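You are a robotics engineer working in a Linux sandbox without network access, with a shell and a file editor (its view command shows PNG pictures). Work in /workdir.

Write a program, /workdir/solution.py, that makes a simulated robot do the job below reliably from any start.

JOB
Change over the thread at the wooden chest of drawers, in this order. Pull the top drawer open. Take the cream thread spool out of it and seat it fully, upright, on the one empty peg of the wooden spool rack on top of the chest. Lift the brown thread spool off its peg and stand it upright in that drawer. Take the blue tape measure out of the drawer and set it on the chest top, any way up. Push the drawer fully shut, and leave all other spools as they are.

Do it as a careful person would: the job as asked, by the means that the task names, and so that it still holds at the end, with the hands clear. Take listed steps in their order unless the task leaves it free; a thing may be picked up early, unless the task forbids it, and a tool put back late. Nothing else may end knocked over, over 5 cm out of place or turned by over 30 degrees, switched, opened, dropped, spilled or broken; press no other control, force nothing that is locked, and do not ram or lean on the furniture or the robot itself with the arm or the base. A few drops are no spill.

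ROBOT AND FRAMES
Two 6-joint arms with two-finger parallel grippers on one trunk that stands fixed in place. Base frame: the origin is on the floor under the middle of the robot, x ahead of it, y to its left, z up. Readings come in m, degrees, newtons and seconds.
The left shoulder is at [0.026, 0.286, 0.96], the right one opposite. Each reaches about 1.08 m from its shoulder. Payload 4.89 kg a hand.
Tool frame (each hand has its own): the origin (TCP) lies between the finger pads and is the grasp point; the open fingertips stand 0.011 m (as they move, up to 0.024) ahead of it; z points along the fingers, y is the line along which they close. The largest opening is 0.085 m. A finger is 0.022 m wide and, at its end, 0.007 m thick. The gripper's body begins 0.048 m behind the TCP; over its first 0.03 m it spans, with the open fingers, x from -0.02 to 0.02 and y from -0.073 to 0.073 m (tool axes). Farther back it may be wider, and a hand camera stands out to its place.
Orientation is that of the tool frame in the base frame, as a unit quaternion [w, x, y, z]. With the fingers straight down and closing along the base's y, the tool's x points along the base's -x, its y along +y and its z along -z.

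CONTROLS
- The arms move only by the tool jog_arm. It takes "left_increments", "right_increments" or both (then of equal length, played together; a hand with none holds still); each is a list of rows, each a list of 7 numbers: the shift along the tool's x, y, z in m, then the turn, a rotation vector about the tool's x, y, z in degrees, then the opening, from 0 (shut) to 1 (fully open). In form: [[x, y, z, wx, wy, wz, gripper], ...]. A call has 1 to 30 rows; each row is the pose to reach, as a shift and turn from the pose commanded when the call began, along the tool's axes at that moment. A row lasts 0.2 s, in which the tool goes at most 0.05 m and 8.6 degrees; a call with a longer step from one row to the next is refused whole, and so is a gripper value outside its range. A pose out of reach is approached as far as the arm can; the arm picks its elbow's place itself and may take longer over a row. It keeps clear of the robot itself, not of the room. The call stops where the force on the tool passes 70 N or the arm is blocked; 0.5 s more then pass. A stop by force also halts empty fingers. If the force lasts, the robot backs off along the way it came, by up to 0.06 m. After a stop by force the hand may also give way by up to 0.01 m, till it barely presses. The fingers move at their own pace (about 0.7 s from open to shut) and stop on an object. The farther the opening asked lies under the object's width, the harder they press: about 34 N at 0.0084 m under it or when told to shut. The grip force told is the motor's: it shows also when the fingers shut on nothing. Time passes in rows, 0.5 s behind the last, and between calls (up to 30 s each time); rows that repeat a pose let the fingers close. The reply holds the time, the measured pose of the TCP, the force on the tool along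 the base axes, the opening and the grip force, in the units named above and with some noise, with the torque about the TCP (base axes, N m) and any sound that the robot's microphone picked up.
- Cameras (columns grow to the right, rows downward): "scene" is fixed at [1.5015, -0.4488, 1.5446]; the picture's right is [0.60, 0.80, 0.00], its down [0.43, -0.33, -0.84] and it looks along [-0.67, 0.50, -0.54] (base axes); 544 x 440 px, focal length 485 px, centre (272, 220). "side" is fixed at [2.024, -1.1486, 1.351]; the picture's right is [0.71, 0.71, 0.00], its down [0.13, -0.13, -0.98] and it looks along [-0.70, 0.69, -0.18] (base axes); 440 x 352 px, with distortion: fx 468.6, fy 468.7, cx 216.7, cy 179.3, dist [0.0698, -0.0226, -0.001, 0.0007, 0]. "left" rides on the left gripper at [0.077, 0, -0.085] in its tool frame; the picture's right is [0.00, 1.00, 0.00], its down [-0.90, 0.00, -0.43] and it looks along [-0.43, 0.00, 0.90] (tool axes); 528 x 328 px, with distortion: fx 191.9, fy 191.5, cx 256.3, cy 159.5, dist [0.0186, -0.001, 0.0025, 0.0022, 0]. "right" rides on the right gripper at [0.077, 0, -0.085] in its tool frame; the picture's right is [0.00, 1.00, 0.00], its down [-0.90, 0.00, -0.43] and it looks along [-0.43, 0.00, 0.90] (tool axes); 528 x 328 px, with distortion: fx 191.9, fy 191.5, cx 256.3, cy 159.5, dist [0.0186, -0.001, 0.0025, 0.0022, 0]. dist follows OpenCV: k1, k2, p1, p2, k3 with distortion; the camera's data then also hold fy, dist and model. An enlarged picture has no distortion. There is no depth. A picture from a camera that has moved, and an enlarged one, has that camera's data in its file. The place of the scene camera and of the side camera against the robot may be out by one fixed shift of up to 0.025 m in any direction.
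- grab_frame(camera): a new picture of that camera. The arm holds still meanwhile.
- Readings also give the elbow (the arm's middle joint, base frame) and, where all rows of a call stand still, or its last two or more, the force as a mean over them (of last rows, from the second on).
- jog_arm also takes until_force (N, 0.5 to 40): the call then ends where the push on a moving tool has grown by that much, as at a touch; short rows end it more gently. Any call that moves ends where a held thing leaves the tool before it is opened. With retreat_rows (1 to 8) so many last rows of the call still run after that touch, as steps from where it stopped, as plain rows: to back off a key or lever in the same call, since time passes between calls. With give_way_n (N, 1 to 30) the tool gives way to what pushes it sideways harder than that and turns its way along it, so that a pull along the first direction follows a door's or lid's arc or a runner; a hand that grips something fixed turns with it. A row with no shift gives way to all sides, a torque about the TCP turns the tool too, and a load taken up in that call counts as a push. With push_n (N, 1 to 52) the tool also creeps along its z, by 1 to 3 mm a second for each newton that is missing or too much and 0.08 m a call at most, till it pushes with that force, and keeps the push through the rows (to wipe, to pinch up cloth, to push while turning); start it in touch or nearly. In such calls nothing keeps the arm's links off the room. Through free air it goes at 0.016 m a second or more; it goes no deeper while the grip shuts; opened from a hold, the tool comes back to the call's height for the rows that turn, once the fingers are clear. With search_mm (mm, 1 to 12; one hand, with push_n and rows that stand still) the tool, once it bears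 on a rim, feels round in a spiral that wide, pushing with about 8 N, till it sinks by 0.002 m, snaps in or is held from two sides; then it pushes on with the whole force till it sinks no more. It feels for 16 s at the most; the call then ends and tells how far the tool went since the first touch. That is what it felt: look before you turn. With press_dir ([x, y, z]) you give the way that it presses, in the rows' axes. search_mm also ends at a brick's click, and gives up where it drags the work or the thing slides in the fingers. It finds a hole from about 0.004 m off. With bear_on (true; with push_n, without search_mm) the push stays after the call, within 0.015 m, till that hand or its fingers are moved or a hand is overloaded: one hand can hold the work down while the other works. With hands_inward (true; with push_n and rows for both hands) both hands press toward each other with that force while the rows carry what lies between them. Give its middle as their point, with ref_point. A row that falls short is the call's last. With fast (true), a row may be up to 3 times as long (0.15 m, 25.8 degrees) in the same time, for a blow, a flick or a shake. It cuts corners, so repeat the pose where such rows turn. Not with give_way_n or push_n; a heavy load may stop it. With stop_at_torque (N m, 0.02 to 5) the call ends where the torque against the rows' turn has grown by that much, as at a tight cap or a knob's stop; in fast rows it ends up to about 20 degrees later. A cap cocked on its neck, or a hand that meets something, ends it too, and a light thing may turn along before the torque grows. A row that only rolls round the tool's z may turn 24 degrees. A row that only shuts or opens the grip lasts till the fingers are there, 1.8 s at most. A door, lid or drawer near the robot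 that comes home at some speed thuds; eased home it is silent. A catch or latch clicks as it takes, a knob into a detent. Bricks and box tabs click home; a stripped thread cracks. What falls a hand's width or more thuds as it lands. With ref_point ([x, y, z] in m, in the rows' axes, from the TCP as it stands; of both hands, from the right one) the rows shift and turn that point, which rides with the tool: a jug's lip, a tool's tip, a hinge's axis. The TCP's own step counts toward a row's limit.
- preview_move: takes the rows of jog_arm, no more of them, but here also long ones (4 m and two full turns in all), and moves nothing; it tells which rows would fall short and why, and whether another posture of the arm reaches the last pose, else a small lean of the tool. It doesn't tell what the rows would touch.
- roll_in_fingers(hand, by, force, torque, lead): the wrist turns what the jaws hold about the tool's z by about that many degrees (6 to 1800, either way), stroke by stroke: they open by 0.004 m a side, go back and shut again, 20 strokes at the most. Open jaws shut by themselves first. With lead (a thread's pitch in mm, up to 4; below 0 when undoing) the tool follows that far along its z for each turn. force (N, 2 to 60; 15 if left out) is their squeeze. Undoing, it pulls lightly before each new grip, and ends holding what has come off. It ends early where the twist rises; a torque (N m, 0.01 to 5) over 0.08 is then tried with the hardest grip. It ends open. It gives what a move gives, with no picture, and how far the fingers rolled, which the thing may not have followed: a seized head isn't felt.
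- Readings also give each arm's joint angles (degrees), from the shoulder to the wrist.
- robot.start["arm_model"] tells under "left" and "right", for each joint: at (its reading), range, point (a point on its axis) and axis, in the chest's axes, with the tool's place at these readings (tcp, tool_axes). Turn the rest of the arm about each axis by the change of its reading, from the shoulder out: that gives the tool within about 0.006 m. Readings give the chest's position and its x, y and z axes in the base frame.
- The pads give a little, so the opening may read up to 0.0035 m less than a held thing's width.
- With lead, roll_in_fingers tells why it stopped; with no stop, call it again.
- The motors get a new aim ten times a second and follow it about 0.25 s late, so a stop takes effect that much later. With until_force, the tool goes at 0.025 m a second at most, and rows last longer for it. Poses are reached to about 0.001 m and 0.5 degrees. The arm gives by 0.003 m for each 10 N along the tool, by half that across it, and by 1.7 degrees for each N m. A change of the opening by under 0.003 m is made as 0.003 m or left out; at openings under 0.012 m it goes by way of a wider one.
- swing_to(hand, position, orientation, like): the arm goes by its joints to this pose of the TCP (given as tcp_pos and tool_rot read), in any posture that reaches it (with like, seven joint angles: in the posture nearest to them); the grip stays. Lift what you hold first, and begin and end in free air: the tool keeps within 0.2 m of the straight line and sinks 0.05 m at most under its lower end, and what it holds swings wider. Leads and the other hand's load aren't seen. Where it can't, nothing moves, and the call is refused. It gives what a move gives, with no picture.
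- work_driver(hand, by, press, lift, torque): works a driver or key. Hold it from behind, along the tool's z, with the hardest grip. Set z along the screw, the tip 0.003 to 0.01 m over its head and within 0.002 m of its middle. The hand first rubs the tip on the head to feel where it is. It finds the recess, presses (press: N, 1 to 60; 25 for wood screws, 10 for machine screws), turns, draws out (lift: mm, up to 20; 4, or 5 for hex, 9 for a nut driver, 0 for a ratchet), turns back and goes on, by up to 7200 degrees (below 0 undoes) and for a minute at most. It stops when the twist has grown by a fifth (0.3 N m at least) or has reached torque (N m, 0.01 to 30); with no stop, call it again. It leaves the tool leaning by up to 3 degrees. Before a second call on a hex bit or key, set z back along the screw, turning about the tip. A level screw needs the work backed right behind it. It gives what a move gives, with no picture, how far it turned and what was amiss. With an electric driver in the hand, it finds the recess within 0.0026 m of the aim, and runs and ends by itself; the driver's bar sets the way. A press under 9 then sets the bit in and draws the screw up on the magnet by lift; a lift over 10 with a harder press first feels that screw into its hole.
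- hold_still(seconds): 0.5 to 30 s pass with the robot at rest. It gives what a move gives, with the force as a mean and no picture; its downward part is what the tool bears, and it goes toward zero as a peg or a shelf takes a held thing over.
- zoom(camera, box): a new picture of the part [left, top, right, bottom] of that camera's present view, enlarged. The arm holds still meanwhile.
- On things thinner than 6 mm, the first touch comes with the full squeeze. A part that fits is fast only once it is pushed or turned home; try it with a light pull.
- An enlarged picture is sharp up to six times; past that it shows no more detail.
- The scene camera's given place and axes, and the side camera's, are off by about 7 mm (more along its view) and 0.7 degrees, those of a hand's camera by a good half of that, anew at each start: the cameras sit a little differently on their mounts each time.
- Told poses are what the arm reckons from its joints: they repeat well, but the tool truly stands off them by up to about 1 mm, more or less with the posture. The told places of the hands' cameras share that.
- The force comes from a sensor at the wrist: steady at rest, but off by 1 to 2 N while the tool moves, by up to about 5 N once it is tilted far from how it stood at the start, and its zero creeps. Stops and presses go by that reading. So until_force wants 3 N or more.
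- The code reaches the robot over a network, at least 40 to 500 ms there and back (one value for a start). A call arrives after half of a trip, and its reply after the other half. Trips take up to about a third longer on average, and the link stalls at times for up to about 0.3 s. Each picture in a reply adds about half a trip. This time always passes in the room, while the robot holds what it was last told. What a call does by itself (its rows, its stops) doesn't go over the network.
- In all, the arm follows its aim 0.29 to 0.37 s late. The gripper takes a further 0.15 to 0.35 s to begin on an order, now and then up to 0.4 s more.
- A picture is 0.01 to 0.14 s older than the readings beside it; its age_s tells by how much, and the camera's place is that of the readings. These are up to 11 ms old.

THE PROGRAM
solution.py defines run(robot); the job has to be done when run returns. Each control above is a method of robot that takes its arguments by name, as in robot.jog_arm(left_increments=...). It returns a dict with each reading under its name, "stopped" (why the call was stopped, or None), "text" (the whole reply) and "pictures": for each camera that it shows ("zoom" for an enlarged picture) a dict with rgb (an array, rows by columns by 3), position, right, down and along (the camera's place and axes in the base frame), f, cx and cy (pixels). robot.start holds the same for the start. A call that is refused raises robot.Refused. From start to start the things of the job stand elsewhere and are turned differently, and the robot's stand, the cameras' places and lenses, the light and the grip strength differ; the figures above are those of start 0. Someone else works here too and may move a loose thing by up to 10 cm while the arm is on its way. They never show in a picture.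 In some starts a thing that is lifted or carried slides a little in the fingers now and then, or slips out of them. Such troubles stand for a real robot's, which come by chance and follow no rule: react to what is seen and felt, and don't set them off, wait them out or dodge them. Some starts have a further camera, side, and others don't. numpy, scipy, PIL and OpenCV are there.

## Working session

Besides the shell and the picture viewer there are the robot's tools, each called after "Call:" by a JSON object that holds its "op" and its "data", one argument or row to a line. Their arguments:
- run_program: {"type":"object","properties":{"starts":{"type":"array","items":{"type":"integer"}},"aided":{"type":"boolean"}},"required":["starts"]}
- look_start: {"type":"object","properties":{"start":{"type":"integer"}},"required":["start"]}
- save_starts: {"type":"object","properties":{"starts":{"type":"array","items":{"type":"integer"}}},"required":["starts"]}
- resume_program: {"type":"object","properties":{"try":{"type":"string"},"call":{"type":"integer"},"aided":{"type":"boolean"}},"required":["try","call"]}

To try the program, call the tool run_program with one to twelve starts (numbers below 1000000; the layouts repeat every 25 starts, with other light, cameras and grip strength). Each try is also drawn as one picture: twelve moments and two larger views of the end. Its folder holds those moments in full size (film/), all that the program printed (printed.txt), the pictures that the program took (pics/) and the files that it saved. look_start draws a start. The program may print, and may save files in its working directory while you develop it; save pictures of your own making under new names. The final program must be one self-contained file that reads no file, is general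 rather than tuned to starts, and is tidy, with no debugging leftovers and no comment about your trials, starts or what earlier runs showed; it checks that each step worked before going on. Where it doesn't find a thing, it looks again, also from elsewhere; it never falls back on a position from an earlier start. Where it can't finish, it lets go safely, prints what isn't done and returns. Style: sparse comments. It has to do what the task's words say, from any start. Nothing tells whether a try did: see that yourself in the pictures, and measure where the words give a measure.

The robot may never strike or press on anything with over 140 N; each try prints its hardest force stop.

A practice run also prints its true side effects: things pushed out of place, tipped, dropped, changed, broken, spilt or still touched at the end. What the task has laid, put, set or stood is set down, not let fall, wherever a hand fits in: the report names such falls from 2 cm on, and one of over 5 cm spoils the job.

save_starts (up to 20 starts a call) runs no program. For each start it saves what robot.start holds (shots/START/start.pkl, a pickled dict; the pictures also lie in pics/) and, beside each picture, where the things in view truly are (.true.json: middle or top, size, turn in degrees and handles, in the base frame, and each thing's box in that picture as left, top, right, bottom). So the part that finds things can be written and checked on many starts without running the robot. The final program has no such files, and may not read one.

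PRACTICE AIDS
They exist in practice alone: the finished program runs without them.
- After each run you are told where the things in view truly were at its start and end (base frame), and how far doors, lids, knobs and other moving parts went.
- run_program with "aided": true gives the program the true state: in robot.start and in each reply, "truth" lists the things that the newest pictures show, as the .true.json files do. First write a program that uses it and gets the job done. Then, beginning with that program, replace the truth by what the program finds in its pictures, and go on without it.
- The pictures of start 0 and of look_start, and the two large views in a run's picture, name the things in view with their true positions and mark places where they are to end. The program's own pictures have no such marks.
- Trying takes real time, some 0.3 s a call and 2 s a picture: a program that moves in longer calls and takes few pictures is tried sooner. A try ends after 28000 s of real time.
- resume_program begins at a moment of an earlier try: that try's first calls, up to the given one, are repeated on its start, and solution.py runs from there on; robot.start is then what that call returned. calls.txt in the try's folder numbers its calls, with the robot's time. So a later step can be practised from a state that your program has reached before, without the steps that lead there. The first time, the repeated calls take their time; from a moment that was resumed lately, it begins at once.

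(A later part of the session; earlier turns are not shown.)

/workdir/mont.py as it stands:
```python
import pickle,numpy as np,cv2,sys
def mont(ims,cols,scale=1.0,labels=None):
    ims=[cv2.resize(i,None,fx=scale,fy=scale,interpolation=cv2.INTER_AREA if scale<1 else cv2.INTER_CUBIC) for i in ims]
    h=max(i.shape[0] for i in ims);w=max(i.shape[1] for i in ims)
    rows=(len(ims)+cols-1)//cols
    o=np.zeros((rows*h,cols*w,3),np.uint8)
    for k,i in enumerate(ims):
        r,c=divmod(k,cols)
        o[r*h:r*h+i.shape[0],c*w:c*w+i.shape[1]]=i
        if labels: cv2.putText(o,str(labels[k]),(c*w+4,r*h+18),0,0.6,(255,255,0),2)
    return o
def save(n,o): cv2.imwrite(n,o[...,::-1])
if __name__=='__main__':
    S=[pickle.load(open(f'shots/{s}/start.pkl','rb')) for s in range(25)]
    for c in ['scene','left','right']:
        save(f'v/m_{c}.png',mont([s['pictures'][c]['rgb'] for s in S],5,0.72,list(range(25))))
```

View /workdir/v/ends046.png

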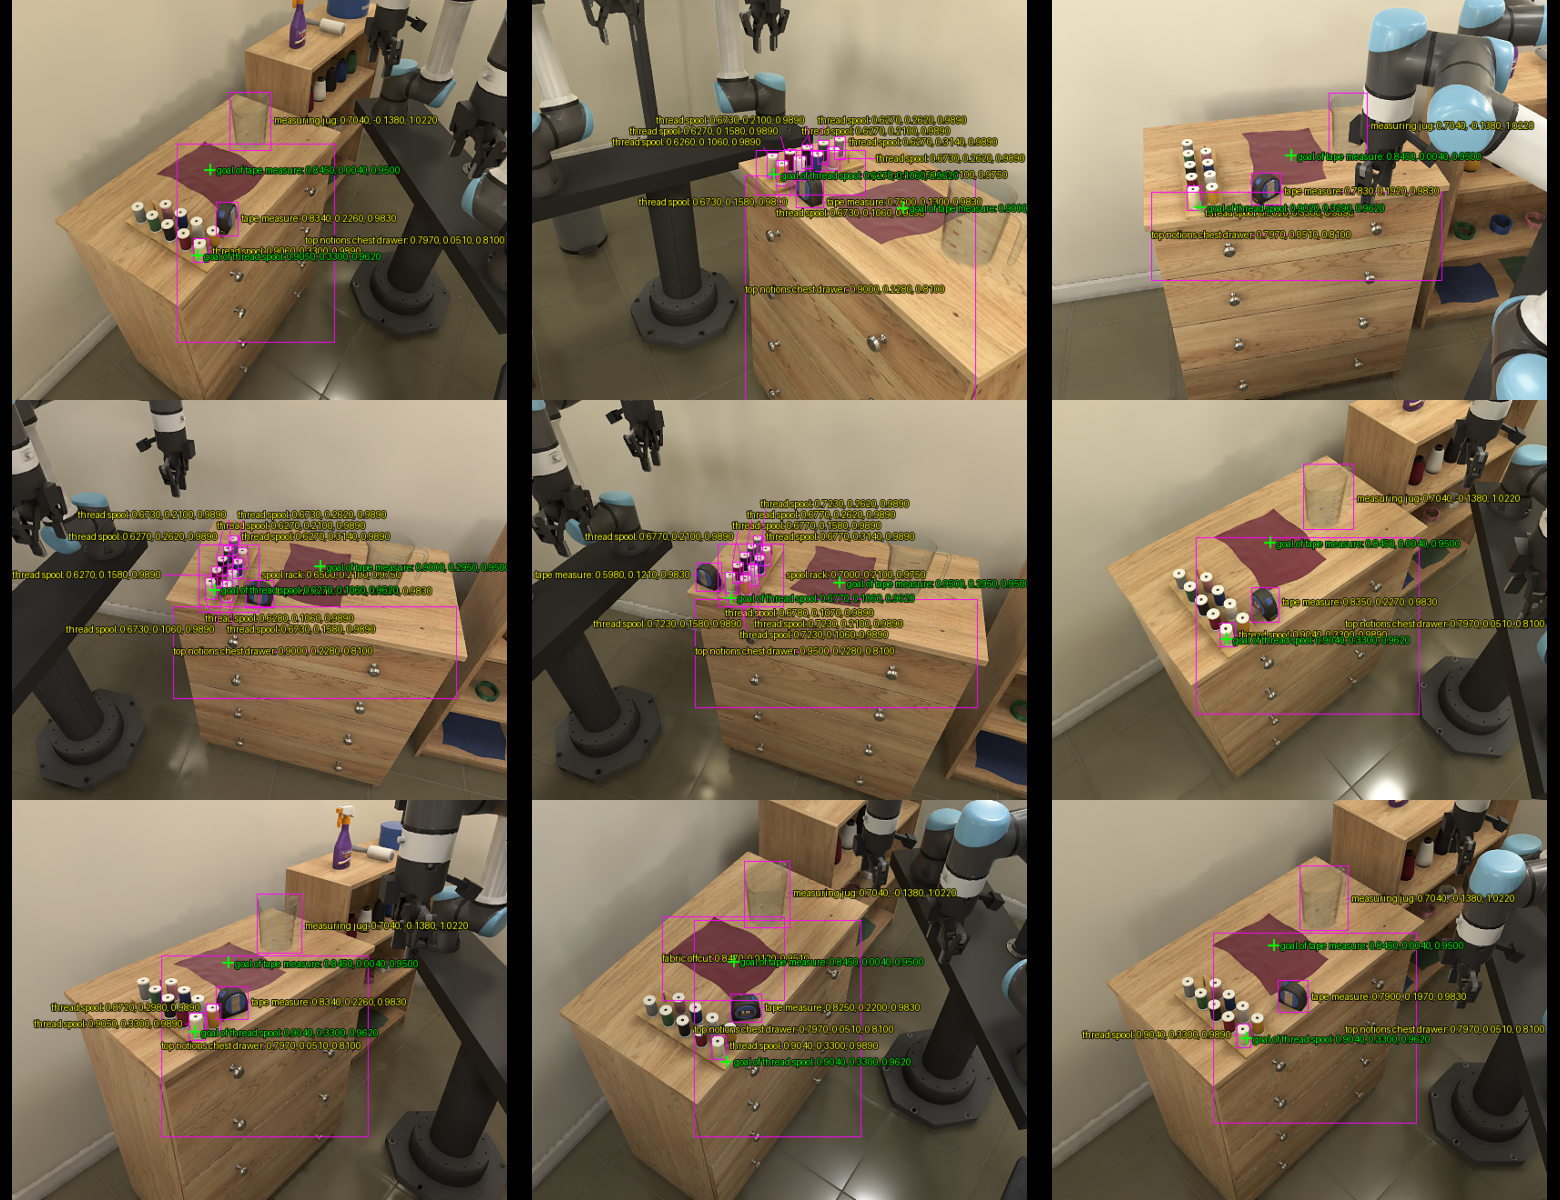

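Call:
{"op": "run_program", "data": {
  "starts": [205,206,207,208,209,210,211,212,213,214,215,216],
  "aided": false
}}

```text
start 205: the program ran to its end; ended at 314 s after 115 calls; force stops 0; side effects: none; picture: runs/047_start205/film.png
truly, at the start (base frame, m): top notions chest drawer middle [1.0, 0.228, 0.81], slid to 0.0 (shut 0.0, open 0.343); free peg top [0.727, 0.106, 0.962], turned 0.0 degrees; thread spool middle [0.773, 0.314, 0.989], turned 0.0 degrees; notions chest top top [1.0, 0.295, 0.95], turned 0.0 degrees; thread spool middle [0.727, 0.262, 0.989], turned 0.0 degrees; thread spool middle [0.727, 0.21, 0.989], turned 0.0 degrees; thread spool middle [0.727, 0.314, 0.989], turned 0.0 degrees; thread spool middle [0.727, 0.158, 0.989], turned 0.0 degrees; thread spool middle [0.773, 0.262, 0.989], turned 0.0 degrees; thread spool middle [0.773, 0.21, 0.989], turned 0.0 degrees; spool rack middle [0.75, 0.21, 0.975], turned 0.0 degrees; thread spool middle [0.773, 0.158, 0.989], turned 0.0 degrees; thread spool middle [0.773, 0.106, 0.989], turned 0.0 degrees
truly, at the end (base frame, m): top notions chest drawer middle [1.0, 0.228, 0.81], slid to 0.0 (shut 0.0, open 0.343); thread spool middle [0.726, 0.106, 0.989], turned -103.0 degrees; free peg top [0.727, 0.106, 0.962], turned 0.0 degrees; thread spool middle [0.702, 0.367, 0.796], turned 170.0 degrees; tape measure middle [0.647, 0.12, 0.983], turned -30.0 degrees; notions chest top top [1.0, 0.295, 0.95], turned 0.0 degrees; thread spool middle [0.727, 0.262, 0.989], turned 0.0 degrees; thread spool middle [0.727, 0.21, 0.989], turned 0.0 degrees; thread spool middle [0.727, 0.314, 0.989], turned 0.0 degrees; thread spool middle [0.727, 0.158, 0.989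], turned 0.0 degrees; thread spool middle [0.773, 0.262, 0.989], turned 0.0 degrees; thread spool middle [0.773, 0.21, 0.989], turned 0.0 degrees; spool rack middle [0.75, 0.21, 0.975], turned 0.0 degrees; thread spool middle [0.773, 0.158, 0.989], turned 0.0 degrees; thread spool middle [0.773, 0.106, 0.989], turned 0.0 degrees
truly, parts that move: top notions chest drawer slides from 0 (shut) to 343 (open) mm: 0 at the start, 0 to 343 on the way, 0 at the end; second notions chest drawer slides from 0 (shut) to 343 (open) mm: 0 at the start, 0 to 0 on the way, 0 at the end
Done.

start 206: the program ran to its end; ended at 372 s after 129 calls; force stops 0; side effects: none; picture: runs/047_start206/film.png
truly, at the start (base frame, m): top notions chest drawer middle [0.797, 0.051, 0.81], slid to 0.0 (shut 0.0, open 0.343); free peg top [0.904, 0.33, 0.962], turned -135.0 degrees; thread spool middle [1.019, 0.151, 0.989], turned -135.0 degrees; notions chest top top [0.845, 0.004, 0.95], turned -135.0 degrees; measuring jug middle [0.704, -0.138, 1.022], turned -135.0 degrees
truly, at the end (base frame, m): top notions chest drawer middle [0.797, 0.051, 0.81], slid to -0.0 (shut 0.0, open 0.343); thread spool middle [0.905, 0.331, 0.989], turned -150.0 degrees; free peg top [0.904, 0.33, 0.962], turned -135.0 degrees; thread spool middle [0.82, -0.058, 0.796], turned 105.0 degrees; tape measure middle [0.831, 0.226, 0.983], turned 120.0 degrees; notions chest top top [0.845, 0.004, 0.95], turned -135.0 degrees; measuring jug middle [0.704, -0.138, 1.022], turned -135.0 degrees
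truly, parts that move: top notions chest drawer slides from 0 (shut) to 343 (open) mm: 0 at the start, 0 to 343 on the way, -0 at the end; second notions chest drawer slides from 0 (shut) to 343 (open) mm: 0 at the start, 0 to 0 on the way, 0 at the end
lay out tape: the left arm was stopped: stopped in row 10 (left hand): the held thing left the tool; the commanded pose is now the measured one
Done.

start 207: the program ran to its end; ended at 294 s after 102 calls; force stops 0; side effects: none; picture: runs/047_start207/film.png
truly, at the start (base frame, m): top notions chest drawer middle [0.797, 0.051, 0.81], slid to 0.0 (shut 0.0, open 0.343); free peg top [0.904, 0.33, 0.962], turned -135.0 degrees; thread spool middle [1.019, 0.151, 0.989], turned -135.0 degrees; notions chest top top [0.845, 0.004, 0.95], turned -135.0 degrees; measuring jug middle [0.704, -0.138, 1.022], turned -135.0 degrees
truly, at the end (base frame, m): top notions chest drawer middle [0.797, 0.051, 0.81], slid to -0.0 (shut 0.0, open 0.343); thread spool middle [0.906, 0.33, 0.989], turned -2.0 degrees; free peg top [0.905, 0.33, 0.962], turned -135.0 degrees; thread spool middle [0.82, -0.058, 0.796], turned 111.0 degrees; tape measure middle [0.621, 0.015, 0.983], turned -90.0 degrees; notions chest top top [0.845, 0.004, 0.95], turned -135.0 degrees; measuring jug middle [0.704, -0.138, 1.022], turned -135.0 degrees
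truly, parts that move: top notions chest drawer slides from 0 (shut) to 343 (open) mm: 0 at the start, 0 to 343 on the way, -0 at the end; second notions chest drawer slides from 0 (shut) to 343 (open) mm: 0 at the start, 0 to 0 on the way, 0 at the end
Done.

start 208: the program ran to its end; ended at 309 s after 119 calls; force stops 0; side effects: none; picture: runs/047_start208/film.png
truly, at the start (base frame, m): top notions chest drawer middle [1.0, 0.228, 0.81], slid to 0.0 (shut 0.0, open 0.343); free peg top [0.727, 0.106, 0.962], turned 0.0 degrees; thread spool middle [0.773, 0.314, 0.989], turned 0.0 degrees; notions chest top top [1.0, 0.295, 0.95], turned 0.0 degrees; thread spool middle [0.727, 0.21, 0.989], turned 0.0 degrees; thread spool middle [0.727, 0.262, 0.989], turned 0.0 degrees; thread spool middle [0.727, 0.158, 0.989], turned 0.0 degrees; thread spool middle [0.727, 0.314, 0.989], turned 0.0 degrees; thread spool middle [0.773, 0.21, 0.989], turned 0.0 degrees; thread spool middle [0.773, 0.262, 0.989], turned 0.0 degrees; spool rack middle [0.75, 0.21, 0.975], turned 0.0 degrees
truly, at the end (base frame, m): top notions chest drawer middle [1.0, 0.228, 0.81], slid to 0.0 (shut 0.0, open 0.343); thread spool middle [0.726, 0.107, 0.989], turned -48.0 degrees; free peg top [0.727, 0.106, 0.962], turned 0.0 degrees; thread spool middle [0.704, 0.243, 0.796], turned -64.0 degrees; tape measure middle [0.652, 0.22, 0.983], turned -120.0 degrees; notions chest top top [1.0, 0.295, 0.95], turned 0.0 degrees; thread spool middle [0.727, 0.21, 0.989], turned 0.0 degrees; thread spool middle [0.727, 0.262, 0.989], turned 0.0 degrees; thread spool middle [0.727, 0.158, 0.989], turned 0.0 degrees; thread spool middle [0.727, 0.314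, 0.989], turned 0.0 degrees; thread spool middle [0.773, 0.21, 0.989], turned 0.0 degrees; thread spool middle [0.773, 0.262, 0.989], turned 0.0 degrees; spool rack middle [0.75, 0.21, 0.975], turned 0.0 degrees
truly, parts that move: top notions chest drawer slides from 0 (shut) to 343 (open) mm: 0 at the start, 0 to 343 on the way, 0 at the end; second notions chest drawer slides from 0 (shut) to 343 (open) mm: 0 at the start, 0 to 0 on the way, 0 at the end
Done.

start 209: the program ran to its end; ended at 308 s after 101 calls; force stops 0; side effects: none; picture: runs/047_start209/film.png
truly, at the start (base frame, m): top notions chest drawer middle [0.797, 0.051, 0.81], slid to 0.0 (shut 0.0, open 0.343); free peg top [0.904, 0.33, 0.962], turned -135.0 degrees; thread spool middle [1.019, 0.151, 0.989], turned -135.0 degrees; notions chest top top [0.845, 0.004, 0.95], turned -135.0 degrees; measuring jug middle [0.704, -0.138, 1.022], turned -135.0 degrees
truly, at the end (base frame, m): top notions chest drawer middle [0.797, 0.051, 0.81], slid to 0.0 (shut 0.0, open 0.343); thread spool middle [0.904, 0.33, 0.989], turned -148.0 degrees; free peg top [0.904, 0.33, 0.962], turned -135.0 degrees; thread spool middle [0.735, -0.142, 0.796], turned 105.0 degrees; tape measure middle [0.832, 0.227, 0.983], turned -150.0 degrees; notions chest top top [0.845, 0.004, 0.95], turned -135.0 degrees; measuring jug middle [0.704, -0.138, 1.022], turned -135.0 degrees
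truly, parts that move: top notions chest drawer slides from 0 (shut) to 343 (open) mm: 0 at the start, 0 to 343 on the way, 0 at the end; second notions chest drawer slides from 0 (shut) to 343 (open) mm: 0 at the start, 0 to 0 on the way, 0 at the end
Done.

start 210: the program ran to its end; ended at 294 s after 101 calls; force stops 0; side effects: none; picture: runs/047_start210/film.png
truly, at the start (base frame, m): top notions chest drawer middle [0.797, 0.051, 0.81], slid to 0.0 (shut 0.0, open 0.343); free peg top [0.904, 0.33, 0.962], turned -135.0 degrees; thread spool middle [1.019, 0.151, 0.989], turned -135.0 degrees; notions chest top top [0.845, 0.004, 0.95], turned -135.0 degrees; measuring jug middle [0.704, -0.138, 1.022], turned -135.0 degrees; fabric offcut middle [0.847, 0.012, 0.951], its own corners [[1.019, -0.011, 0.95], [0.847, 0.175, 0.952], [0.692, 0.04, 0.951], [0.864, -0.145, 0.955]], 100% lying open
truly, at the end (base frame, m): top notions chest drawer middle [0.797, 0.051, 0.81], slid to -0.0 (shut 0.0, open 0.343); thread spool middle [0.905, 0.33, 0.989], turned 155.0 degrees; free peg top [0.904, 0.33, 0.962], turned -135.0 degrees; thread spool middle [0.82, -0.058, 0.796], turned 105.0 degrees; tape measure middle [0.79, 0.199, 0.983], turned -166.0 degrees; notions chest top top [0.845, 0.004, 0.95], turned -135.0 degrees; measuring jug middle [0.704, -0.138, 1.022], turned -135.0 degrees; fabric offcut middle [0.847, 0.012, 0.951], its own corners [[1.019, -0.011, 0.95], [0.847, 0.175, 0.952], [0.692, 0.04, 0.951], [0.864, -0.145, 0.955]], 100% lying open
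truly, parts that move: top notions chest drawer slides from 0 (shut) to 343 (open) mm: 0 at the start, 0 to 343 on the way, -0 at the end; second notions chest drawer slides from 0 (shut) to 343 (open) mm: 0 at the start, 0 to 0 on the way, 0 at the end
Done.

start 211: the program ran to its end; ended at 380 s after 118 calls; force stops 0; side effects: none; picture: runs/047_start211/film.png
truly, at the start (base frame, m): top notions chest drawer middle [1.0, 0.228, 0.81], slid to 0.0 (shut 0.0, open 0.343); free peg top [0.727, 0.106, 0.962], turned 0.0 degrees; thread spool middle [0.773, 0.314, 0.989], turned 0.0 degrees; notions chest top top [1.0, 0.295, 0.95], turned 0.0 degrees; thread spool middle [0.773, 0.106, 0.989], turned 0.0 degrees
truly, at the end (base frame, m): top notions chest drawer middle [1.0, 0.228, 0.81], slid to 0.0 (shut 0.0, open 0.343); thread spool middle [0.727, 0.106, 0.989], turned -137.0 degrees; free peg top [0.727, 0.106, 0.962], turned 0.0 degrees; thread spool middle [0.702, 0.242, 0.796], turned -176.0 degrees; tape measure middle [0.65, 0.119, 0.983], turned -165.0 degrees; notions chest top top [1.0, 0.295, 0.95], turned 0.0 degrees; thread spool middle [0.773, 0.106, 0.989], turned 0.0 degrees
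truly, parts that move: top notions chest drawer slides from 0 (shut) to 343 (open) mm: 0 at the start, 0 to 343 on the way, 0 at the end; second notions chest drawer slides from 0 (shut) to 343 (open) mm: 0 at the start, 0 to 0 on the way, 0 at the end
Done.

start 212: the program ran to its end; ended at 284 s after 101 calls; force stops 0; side effects: none; picture: runs/047_start212/film.png
truly, at the start (base frame, m): top notions chest drawer middle [0.797, 0.051, 0.81], slid to 0.0 (shut 0.0, open 0.343); free peg top [0.904, 0.33, 0.962], turned -135.0 degrees; thread spool middle [1.019, 0.151, 0.989], turned -135.0 degrees; notions chest top top [0.845, 0.004, 0.95], turned -135.0 degrees; measuring jug middle [0.704, -0.138, 1.022], turned -135.0 degrees; fabric offcut middle [0.847, 0.012, 0.951], its own corners [[1.019, -0.011, 0.95], [0.847, 0.175, 0.952], [0.692, 0.04, 0.951], [0.864, -0.145, 0.955]], 100% lying open
truly, at the end (base frame, m): top notions chest drawer middle [0.797, 0.051, 0.81], slid to -0.0 (shut 0.0, open 0.343); thread spool middle [0.905, 0.331, 0.989], turned 117.0 degrees; free peg top [0.904, 0.33, 0.962], turned -135.0 degrees; thread spool middle [0.877, -0.001, 0.796], turned 104.0 degrees; tape measure middle [0.826, 0.219, 0.983], turned -166.0 degrees; notions chest top top [0.845, 0.004, 0.95], turned -135.0 degrees; measuring jug middle [0.704, -0.138, 1.022], turned -135.0 degrees; fabric offcut middle [0.847, 0.012, 0.951], its own corners [[1.019, -0.011, 0.95], [0.847, 0.175, 0.952], [0.692, 0.04, 0.951], [0.864, -0.145, 0.955]], 100% lying open
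truly, parts that move: top notions chest drawer slides from 0 (shut) to 343 (open) mm: 0 at the start, 0 to 343 on the way, -0 at the end; second notions chest drawer slides from 0 (shut) to 343 (open) mm: 0 at the start, 0 to 0 on the way, 0 at the end
Done.

start 213: the program ran to its end; ended at 695 s after 274 calls; force stops 0; side effects: none; picture: runs/047_start213/film.png
truly, at the start (base frame, m): top notions chest drawer middle [1.0, 0.228, 0.81], slid to 0.0 (shut 0.0, open 0.343); free peg top [0.727, 0.106, 0.962], turned 0.0 degrees; thread spool middle [0.773, 0.314, 0.989], turned 0.0 degrees; notions chest top top [1.0, 0.295, 0.95], turned 0.0 degrees; thread spool middle [0.727, 0.21, 0.989], turned 0.0 degrees; thread spool middle [0.727, 0.262, 0.989], turned 0.0 degrees; thread spool middle [0.727, 0.158, 0.989], turned 0.0 degrees; thread spool middle [0.727, 0.314, 0.989], turned 0.0 degrees; thread spool middle [0.773, 0.21, 0.989], turned 0.0 degrees; thread spool middle [0.773, 0.262, 0.989], turned 0.0 degrees; spool rack middle [0.75, 0.21, 0.975], turned 0.0 degrees; thread spool middle [0.773, 0.158, 0.989], turned 0.0 degrees; thread spool middle [0.773, 0.106, 0.989], turned 0.0 degrees
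truly, at the end (base frame, m): top notions chest drawer middle [1.0, 0.228, 0.81], slid to -0.0 (shut 0.0, open 0.343); thread spool middle [0.727, 0.107, 0.989], turned 61.0 degrees; free peg top [0.727, 0.106, 0.962], turned 0.0 degrees; thread spool middle [0.7, 0.222, 0.796], turned -65.0 degrees; tape measure middle [0.712, 0.409, 0.983], turned 165.0 degrees; notions chest top top [1.0, 0.295, 0.95], turned 0.0 degrees; thread spool middle [0.727, 0.21, 0.989], turned 0.0 degrees; thread spool middle [0.727, 0.262, 0.989], turned 0.0 degrees; thread spool middle [0.727, 0.158, 0.989], turned 0.0 degrees; thread spool middle [0.727, 0.314, 0.989], turned 0.0 degrees; thread spool middle [0.773, 0.21, 0.989], turned 0.0 degrees; thread spool middle [0.773, 0.262, 0.989], turned 0.0 degrees; spool rack middle [0.75, 0.21, 0.975], turned 0.0 degrees; thread spool middle [0.773, 0.158, 0.989], turned 0.0 degrees; thread spool middle [0.773, 0.106, 0.989], turned 0.0 degrees
truly, parts that move: top notions chest drawer slides from 0 (shut) to 343 (open) mm: 0 at the start, 0 to 343 on the way, -0 at the end; second notions chest drawer slides from 0 (shut) to 343 (open) mm: 0 at the start, 0 to 0 on the way, 0 at the end
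lay out tape: it does not stand where it was set down
lay out tape: the tape measure was not found
lay out tape: it is no longer where it was
lay out tape: it is no longer where it was
Done.

start 214: the program ran to its end; ended at 271 s after 98 calls; force stops 0; side effects: none; picture: runs/047_start214/film.png
truly, at the start (base frame, m): top notions chest drawer middle [0.797, 0.051, 0.81], slid to 0.0 (shut 0.0, open 0.343); free peg top [0.904, 0.33, 0.962], turned -135.0 degrees; thread spool middle [1.019, 0.151, 0.989], turned -135.0 degrees; notions chest top top [0.845, 0.004, 0.95], turned -135.0 degrees; measuring jug middle [0.704, -0.138, 1.022], turned -135.0 degrees; fabric offcut middle [0.847, 0.012, 0.951], its own corners [[1.019, -0.011, 0.95], [0.847, 0.175, 0.952], [0.692, 0.04, 0.951], [0.864, -0.145, 0.955]], 100% lying open
truly, at the end (base frame, m): top notions chest drawer middle [0.797, 0.051, 0.81], slid to -0.0 (shut 0.0, open 0.343); thread spool middle [0.905, 0.33, 0.989], turned -91.0 degrees; free peg top [0.904, 0.33, 0.962], turned -135.0 degrees; thread spool middle [0.806, -0.071, 0.796], turned 106.0 degrees; tape measure middle [0.834, 0.227, 0.983], turned 15.0 degrees; notions chest top top [0.845, 0.004, 0.95], turned -135.0 degrees; measuring jug middle [0.704, -0.138, 1.022], turned -135.0 degrees; fabric offcut middle [0.847, 0.012, 0.951], its own corners [[1.019, -0.011, 0.95], [0.847, 0.175, 0.952], [0.692, 0.04, 0.951], [0.864, -0.145, 0.955]], 100% lying open
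truly, parts that move: top notions chest drawer slides from 0 (shut) to 343 (open) mm: 0 at the start, 0 to 343 on the way, -0 at the end; second notions chest drawer slides from 0 (shut) to 343 (open) mm: 0 at the start, 0 to 0 on the way, 0 at the end
Done.

start 215: the program ran to its end; ended at 268 s after 98 calls; force stops 0; side effects: none; picture: runs/047_start215/film.png
truly, at the start (base frame, m): top notions chest drawer middle [0.797, 0.051, 0.81], slid to 0.0 (shut 0.0, open 0.343); free peg top [0.904, 0.33, 0.962], turned -135.0 degrees; thread spool middle [1.019, 0.151, 0.989], turned -135.0 degrees; notions chest top top [0.845, 0.004, 0.95], turned -135.0 degrees; measuring jug middle [0.704, -0.138, 1.022], turned -135.0 degrees
truly, at the end (base frame, m): top notions chest drawer middle [0.797, 0.051, 0.81], slid to 0.0 (shut 0.0, open 0.343); thread spool middle [0.905, 0.331, 0.989], turned -113.0 degrees; free peg top [0.904, 0.33, 0.962], turned -135.0 degrees; thread spool middle [0.805, -0.072, 0.796], turned 105.0 degrees; tape measure middle [0.833, 0.226, 0.983], turned -120.0 degrees; notions chest top top [0.845, 0.004, 0.95], turned -135.0 degrees; measuring jug middle [0.704, -0.138, 1.022], turned -135.0 degrees
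truly, parts that move: top notions chest drawer slides from 0 (shut) to 343 (open) mm: 0 at the start, 0 to 343 on the way, 0 at the end; second notions chest drawer slides from 0 (shut) to 343 (open) mm: 0 at the start, 0 to 0 on the way, 0 at the end
Done.

start 216: the program ran to its end; ended at 294 s after 99 calls; force stops 0; side effects: none; picture: runs/047_start216/film.png
truly, at the start (base frame, m): top notions chest drawer middle [0.797, 0.051, 0.81], slid to -0.0 (shut 0.0, open 0.343); free peg top [0.904, 0.33, 0.962], turned -135.0 degrees; thread spool middle [1.019, 0.151, 0.989], turned -135.0 degrees; notions chest top top [0.845, 0.004, 0.95], turned -135.0 degrees; measuring jug middle [0.704, -0.138, 1.022], turned -135.0 degrees
truly, at the end (base frame, m): top notions chest drawer middle [0.797, 0.051, 0.81], slid to -0.0 (shut 0.0, open 0.343); thread spool middle [0.904, 0.33, 0.989], turned -26.0 degrees; free peg top [0.904, 0.33, 0.962], turned -135.0 degrees; thread spool middle [0.807, -0.073, 0.796], turned 105.0 degrees; tape measure middle [0.834, 0.227, 0.983], turned 14.0 degrees; notions chest top top [0.845, 0.004, 0.95], turned -135.0 degrees; measuring jug middle [0.704, -0.138, 1.022], turned -135.0 degrees
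truly, parts that move: top notions chest drawer slides from 0 (shut) to 343 (open) mm: -0 at the start, -0 to 343 on the way, -0 at the end; second notions chest drawer slides from 0 (shut) to 343 (open) mm: 0 at the start, 0 to 0 on the way, 0 at the end
Done.
```

View /workdir/runs/047_start213/film.png

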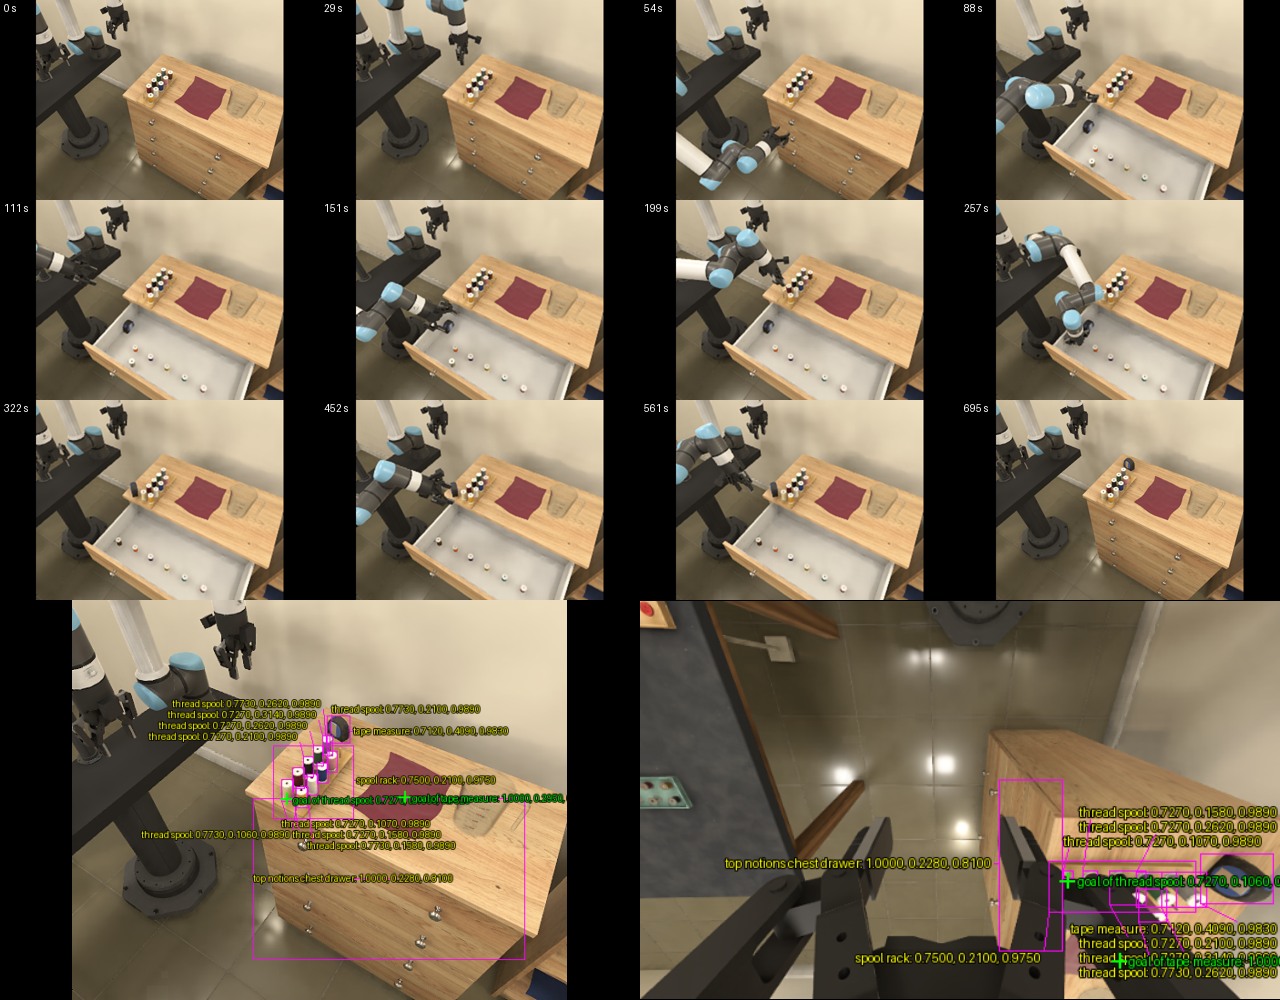

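```bash
cd /workdir && sed -n 95,274p runs/047_start213/calls.txt | awk '{printf "%s:%s:%s  ", $1,$2,substr($4,1,4)} END{print ""}'; ls runs/047_start213/pics | grep png | tr '\n' ' '; sed -n '/^def tape_case/,/^def wood_tint/p' src/e_things.py | head -5; sed -n 804,894p solution.py
```

```text
95:252.1:jog_  96:256.1:jog_  97:257.4:jog_  98:260.2:jog_  99:260.3:zoom  100:267.8:jog_  101:270.8:jog_  102:270.9:zoom  103:272.0:zoom  104:273.9:jog_  105:277.8:jog_  106:279.7:jog_  107:282.6:jog_  108:288.7:jog_  109:290.4:jog_  110:294.3:jog_  111:295.6:jog_  112:297.9:jog_  113:297.9:zoom  114:301.0:jog_  115:301.1:grab  116:301.5:zoom  117:304.0:jog_  118:304.1:grab  119:304.7:zoom  120:308.0:jog_  121:308.1:zoom  122:308.2:zoom  123:311.4:jog_  124:311.5:zoom  125:311.7:zoom  126:314.7:jog_  127:314.8:zoom  128:314.9:zoom  129:321.9:jog_  130:323.9:jog_  131:327.5:jog_  132:331.0:jog_  133:331.1:zoom  134:331.2:zoom  135:337.1:jog_  136:342.6:jog_  137:342.7:zoom  138:342.9:zoom  139:345.6:jog_  140:345.7:zoom  141:345.8:zoom  142:351.7:jog_  143:355.2:jog_  144:359.5:jog_  145:359.6:grab  146:360.0:zoom  147:362.8:jog_  148:362.9:grab  149:363.5:zoom  150:366.4:jog_  151:366.5:zoom  152:366.7:zoom  153:369.2:jog_  154:369.3:zoom  155:369.5:zoom  156:372.0:jog_  157:372.1:zoom  158:372.2:zoom  159:379.2:jog_  160:383.6:jog_  161:387.5:jog_  162:387.6:zoom  163:387.7:zoom  164:392.6:jog_  165:396.8:jog_  166:401.1:jog_  167:401.2:zoom  168:401.4:zoom  169:406.8:jog_  170:411.7:jog_  171:411.8:zoom  172:411.9:zoom  173:428.9:jog_  174:433.7:jog_  175:438.4:jog_  176:438.5:zoom  177:443.7:jog_  178:448.1:jog_  179:448.2:grab  180:448.6:zoom  181:451.4:jog_  182:451.5:grab  183:452.1:zoom  184:455.3:jog_  185:455.4:zoom  186:455.5:zoom  187:459.4:jog_  188:459.5:zoom  189:459.6:zoom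  190:462.7:jog_  191:462.7:zoom  192:462.9:zoom  193:469.3:jog_  194:471.3:jog_  195:476.8:jog_  196:476.8:zoom  197:477.1:zoom  198:482.6:jog_  199:487.8:jog_  200:487.9:zoom  201:488.0:zoom  202:494.1:jog_  203:499.6:jog_  204:499.7:zoom  205:499.8:zoom  206:502.3:jog_  207:502.4:zoom  208:502.5:zoom  209:519.1:jog_  210:522.3:jog_  211:522.4:zoom  212:527.7:jog_  213:532.1:jog_  214:532.1:grab  215:532.5:zoom  216:535.5:jog_  217:535.6:grab  218:536.3:zoom  219:539.5:jog_  220:539.6:zoom  221:539.7:zoom  222:543.2:jog_  223:543.3:zoom  224:543.5:zoom  225:549.7:jog_  226:554.9:jog_  227:555.0:zoom  228:555.2:zoom  229:561.2:jog_  230:565.1:jog_  231:567.1:jog_  232:570.6:jog_  233:574.1:jog_  234:574.2:zoom  235:574.3:zoom  236:579.6:jog_  237:584.1:jog_  238:588.6:jog_  239:588.7:zoom  240:588.9:zoom  241:592.1:jog_  242:592.2:zoom  243:592.3:zoom  244:595.1:jog_  245:595.2:zoom  246:595.3:zoom  247:613.2:jog_  248:618.9:jog_  249:624.4:jog_  250:624.5:zoom  251:626.9:jog_  252:630.0:jog_  253:631.5:jog_  254:633.8:jog_  255:637.6:jog_  256:639.1:jog_  257:642.9:jog_  258:644.4:jog_  259:646.7:jog_  260:646.8:zoom  261:651.2:jog_  262:654.7:jog_  263:656.0:jog_  264:661.1:jog_  265:661.2:grab  266:665.1:jog_  267:666.8:jog_  268:672.3:jog_  269:677.8:jog_  270:683.3:jog_  271:686.9:jog_  272:688.2:jog_  273:690.7:jog_  274:695.3:jog_  
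000_left.png 000_right.png 000_scene.png 000_side.png 001_scene.png 005_left.png 006_zoom.png 007_zoom.png 011_left.png 012_zoom.png 015_left.png 016_zoom.png 020_left.png 021_zoom.png 028_right.png 045_right.png 046_zoom.png 050_right.png 051_zoom.png 056_right.png 057_zoom.png 063_right.png 064_zoom.png 068_zoom.png 069_zoom.png 072_zoom.png 073_zoom.png 075_zoom.png 076_zoom.png 082_zoom.png 083_zoom.png 087_zoom.png 088_zoom.png 097_right.png 106_right.png 107_zoom.png 109_right.png 110_zoom.png 115_zoom.png 122_zoom.png 128_zoom.png 131_zoom.png 133_zoom.png 144_zoom.png 146_right.png 147_zoom.png 150_right.png 151_zoom.png 153_zoom.png 154_zoom.png 156_zoom.png 157_zoom.png 159_zoom.png 160_zoom.png 166_zoom.png 167_zoom.png 171_zoom.png 172_zoom.png 174_zoom.png 175_zoom.png 179_right.png 180_zoom.png 183_right.png 184_zoom.png 186_zoom.png 187_zoom.png 189_zoom.png 190_zoom.png 192_zoom.png 193_zoom.png 198_zoom.png 199_zoom.png 203_zoom.png 204_zoom.png 208_zoom.png 209_zoom.png 214_zoom.png 217_right.png 218_zoom.png 220_right.png 221_zoom.png 224_zoom.png 225_zoom.png 227_zoom.png 228_zoom.png 230_zoom.png 231_zoom.png 236_zoom.png 237_zoom.png 240_zoom.png 241_zoom.png 244_zoom.png 245_zoom.png 248_zoom.png 249_zoom.png 252_zoom.png 256_right.png 257_zoom.png 259_right.png 260_zoom.png 262_zoom.png 263_zoom.png 265_zoom.png 266_zoom.png 269_zoom.png 270_zoom.png 277_zoom.png 278_zoom.png 282_zoom.png 283_zoom.png 286_zoom.png 287_zoom.png 289_zoom.png 290_zoom.png 295_zoom.png 305_zoom.png 311_right.png def tape_case(flat):
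    """Points on the tape measure's case, round above and squarer below, and its size."""
    turn = np.arange(16) * math.pi / 8
    circle = np.c_[np.cos(turn), np.sin(turn)]
    corners = [(s * 0.0205, -0.018) + circle[8:] * 0.016 for s in (-1, 1)]

def tape_case(flat):
    """Points on the tape measure's case, round above and squarer below, and its size."""
    turn = np.arange(16) * math.pi / 8
    circle = np.c_[np.cos(turn), np.sin(turn)]
    corners = [(s * 0.0205, -0.018) + circle[8:] * 0.016 for s in (-1, 1)]
    layers = [(np.concatenate([circle * 0.034, *corners]), 0.015), (circle * 0.024, 0.018)]
    pts = np.concatenate([np.insert(profile, 1, s * side, 1) for profile, side in layers for s in (-1, 1)])
    order = [0, 2, 1] if flat else [0, 1, 2]
    size = np.array(TAPE_SIZE)[order]
    return pts[:, order] + UP * size[2] / 2, size


def dark_blue_patch(view, level):
    """The middle of the largest dark patch with blue in it that lies over a level."""
    rgb = cv2.GaussianBlur(view.rgb.astype(np.float32), (0, 0), 0.8)
    grid = level.grid(0.01)
    shown = view.shows(grid)
    if shown.sum() < 20:
        return None
    blue = (rgb[..., 2] > 1.15 * rgb[..., 0] + 5) & (rgb[..., 2] > 1.1 * rgb[..., 1])
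    limit = 0.5 * np.percentile(view.sample(grid, rgb)[shown, 0], 60)
    dark = (rgb[..., 0] < np.minimum(limit, 1.45 * rgb[..., 1] + 5)) | blue
    n = max(int(0.008 * view.focal[0] / max(view.origin[2] - level.z, 0.1)), 3)
    dark = cv2.morphologyEx(dark.astype(np.uint8) * view.clear, cv2.MORPH_OPEN, np.ones((n, n)))
    best = (0.0007, None)
    for contour in cv2.findContours(dark, cv2.RETR_EXTERNAL, cv2.CHAIN_APPROX_NONE)[0]:
        flat = view.hit(contour[:, 0], level.middle + UP * TAPE_SIZE[2] / 2)
        inside = cv2.drawContours(np.zeros_like(dark), [contour], 0, 1, -1) > 0
        area = cv2.contourArea(flat[:, :2].astype(np.float32))
        if best[0] < area < 0.01 and level.covers(flat.mean(0)) and blue[inside].mean() > 0.02:
            best = (area, flat.mean(0))
    return best[1]


def outline_contrast(view, light, pts, step):
    """How much darker it is just inside the outline of these points than just outside."""
    hull = cv2.convexHull(view.project(pts).astype(np.float32))[:, 0]
    ring = np.r_[hull, hull[:1]]
    along = np.r_[0, np.cumsum(np.linalg.norm(np.diff(ring, axis=0), axis=1))]
    px = np.column_stack([np.interp(np.linspace(0, along[-1], 61), along, axis) for axis in ring.T])
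    middles, outward = (px[1:] + px[:-1]) / 2, unit(np.diff(px, axis=0))[:, ::-1] * (step, -step)
    outer, inner = (cv2.remap(light, (middles + s * outward)[None].astype(np.float32), None, cv2.INTER_LINEAR,
                              borderValue=math.nan)[0] for s in (1, -1))
    contrast = np.clip(outer - inner, -0.2, 0.5)
    return np.nansum(contrast) / max(np.isfinite(contrast).sum(), 42)


def find_tape(views, level, postures=(False, True)):
    """The tape measure, on its edge or flat, from the fit of its case to the edges in the views."""
    patches = [(view, dark_blue_patch(view, level)) for view in views]
    patches = [(view, middle) for view, middle in patches if middle is not None]
    if not patches:
        return None
    guess = np.median([middle for _, middle in patches], 0)

    def cost(blur, shape):
        layers = []
        for view, _ in patches:
            sigma = max(blur * view.focal[0] / np.linalg.norm(view.origin - guess), 0.6)
            light = cv2.GaussianBlur(np.log(view.rgb[..., 0].astype(np.float32) + 12), (0, 0), sigma)
            layers.append((view, np.where(view.clear > 0, light, np.float32(math.nan)), 1.5 * sigma))
        return lambda x: -np.mean([outline_contrast(view, light, Frame(*x).at(shape + UP * level.z), step)
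                                   for view, light, step in layers])

    fits = []
    for flat in postures:
        shape, size = tape_case(flat)
        rough, fine = cost(0.003, shape), cost(0.001, shape)
        places = guess[:2] + np.array(list(itertools.product(np.arange(-3, 4) * 0.007, repeat=2)))
        starts = [min(((*place, yaw) for place in places), key=rough)
                  for yaw in np.arange(0, math.pi * (1 + flat), math.pi / (4 if flat else 12))]
        for start in sorted(starts, key=rough)[:5]:
            x = polish(fine, polish(rough, start, 0.004), 0.0015)
            fits.append((-fine(x), Thing([*x[:2], level.z], size, x[2])))
    contrast, tape = max(fits, key=lambda fit: fit[0])
    return tape if contrast > 0.2 else None


def find_again(view, thing, reach):
    """The thing as a close view shows it; None if it is not about there."""
    if thing.yaw is None:
        tops = find_discs(view, Area(thing.top, 0.03))
        return next(filter(thing.same, (upright(top - UP * thing.length, thing.length, thing.colour)
                                        for top in tops)), None)
    near = Area(thing.foot, reach)
    now = find_lying([view], near, thing.colour, thing.length) if thing.lying else find_tape([view], near, [thing.flat])
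    return now and now.turned_like(thing)


def wood_tint(views, top):
```

```bash
cd /workdir && python3 - <<'E'
from PIL import Image, ImageDraw
names=['131','144','214','252','295','305']
ims=[Image.open(f'runs/047_start213/pics/{n}_zoom.png').convert('RGB') for n in names]
print([im.size for im in ims])
ims=[im.resize((528,328)) for im in ims]
W,H=528,328
out=Image.new('RGB',(W*3,H*2))
for i,im in enumerate(ims):
    ImageDraw.Draw(im).text((4,4),names[i],fill=(255,255,0)); out.paste(im,((i%3)*W,(i//3)*H))
out.save('v/t213.png')
E
cat runs/047_start213/pics/144_zoom.json; cat lib.py | head -60; ls *.py
```

```text
[(528, 328), (528, 328), (528, 328), (528, 328), (528, 328), (528, 328)]
{"position": [0.6787, 0.1504, 1.1716], "right": [0.7054, -0.7088, 0.0013], "down": [-0.7057, -0.7021, 0.0953], "along": [-0.0666, -0.0682, -0.9955], "f": 337.6, "cx": 266.7, "cy": 103.0, "age_s": 0.026}import glob,pickle,json,time
for _f in ('0_const','a_kin','b_view','c_world','d_chest','e_things','f_arm','g_job'):
    try: _s=open(f'/workdir/src/{_f}.py').read()
    except FileNotFoundError: continue
    exec(compile(_s,_f,'exec'))
def dbg(*a): pass
from mont import mont,save
np.set_printoptions(precision=4,suppress=True,linewidth=200)
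def truth(s):
    T={}
    for f in glob.glob(f'/workdir/shots/{s}/pics/*.true.json'):
        for t in json.load(open(f))['things']: T[t['name']]=t
    return T
def true_chest(s):
    t=truth(s%25)['notions chest top']; return Frame(*t['top'][:2],math.radians(t['yaw']))
def start(s): return pickle.load(open(f'/workdir/shots/{s}/start.pkl','rb'))
STARTS=sorted(int(d.split('/')[-1]) for d in glob.glob('/workdir/shots/*'))
def wrap(a): return (a+math.pi)%(2*math.pi)-math.pi

def views(run):
    out=[]
    for d in pickle.load(open(f'/workdir/runs/{run}/views.pkl','rb')):
        v=View.__new__(View); v.tint=np.array([1,.97,.88]); v.corrected=d['eye'] is not None; v.__dict__.update(d['view']); v.info=d; out.append(v)
    return out
class Stub:
    def __init__(s,st): s.start=st
def fake_job(s,out=0.0):
    j=Job(Stub(start(s))); j.chest=true_chest(s); j.rack=Frame(*j.chest.at(-.25,-.085,0)[:2],j.chest.yaw)
    j.racked={k:Thing(j.peg(k)) for k in range(1,10)}; j.out=out; j.arm=j.arms[0]; j.free_peg=0; j.brown_peg=9
    return j
build.py
ck_lying.py
crops.py
e1.py
e10.py
e11.py
e12.py
e13.py
e14.py
e15.py
e16.py
e17.py
e18.py
e19.py
e2.py
e20.py
e21.py
e22.py
e23.py
e24.py
e25.py
e26.py
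e3.py
e4.py
e5.py
e6.py
e7.py
e8.py
e9.py
ed.py
lib.py
mk_lying.py
mont.py
solution.py
summ.py
t1.py
t10.py
t11.py
t12.py
t13.py
t14.py
t15.py
t16.py
t17.py
t18.py
t19.py
t2.py
t20.py
t21.py
t22.py
t23.py
t24.py
t25.py
t26.py
t27.py
t28.py
t29.py
t3.py
t30.py
t31.py
t32.py
t33.py
t34.py
t35.py
t36.py
t37.py
t38.py
t39.py
t4.py
t40.py
t41.py
t42.py
t43.py
t44.py
t45.py
t46.py
t47.py
t48.py
t49.py
t5.py
t50.py
t51.py
t52.py
t53.py
t54.py
t55.py
t56.py
t57.py
t58.py
t59.py
t6.py
t60.py
t61.py
t62.py
t63.py
t64.py
t65.py
t66.py
t67.py
t68.py
t69.py
t7.py
t70.py
t71.py
t72.py
t73.py
t74.py
t75.py
t76.py
t77.py
t78.py
t79.py
t8.py
t80.py
t81.py
t82.py
t83.py
t84.py
t9.py
unused.py
x1.py
x2.py
```

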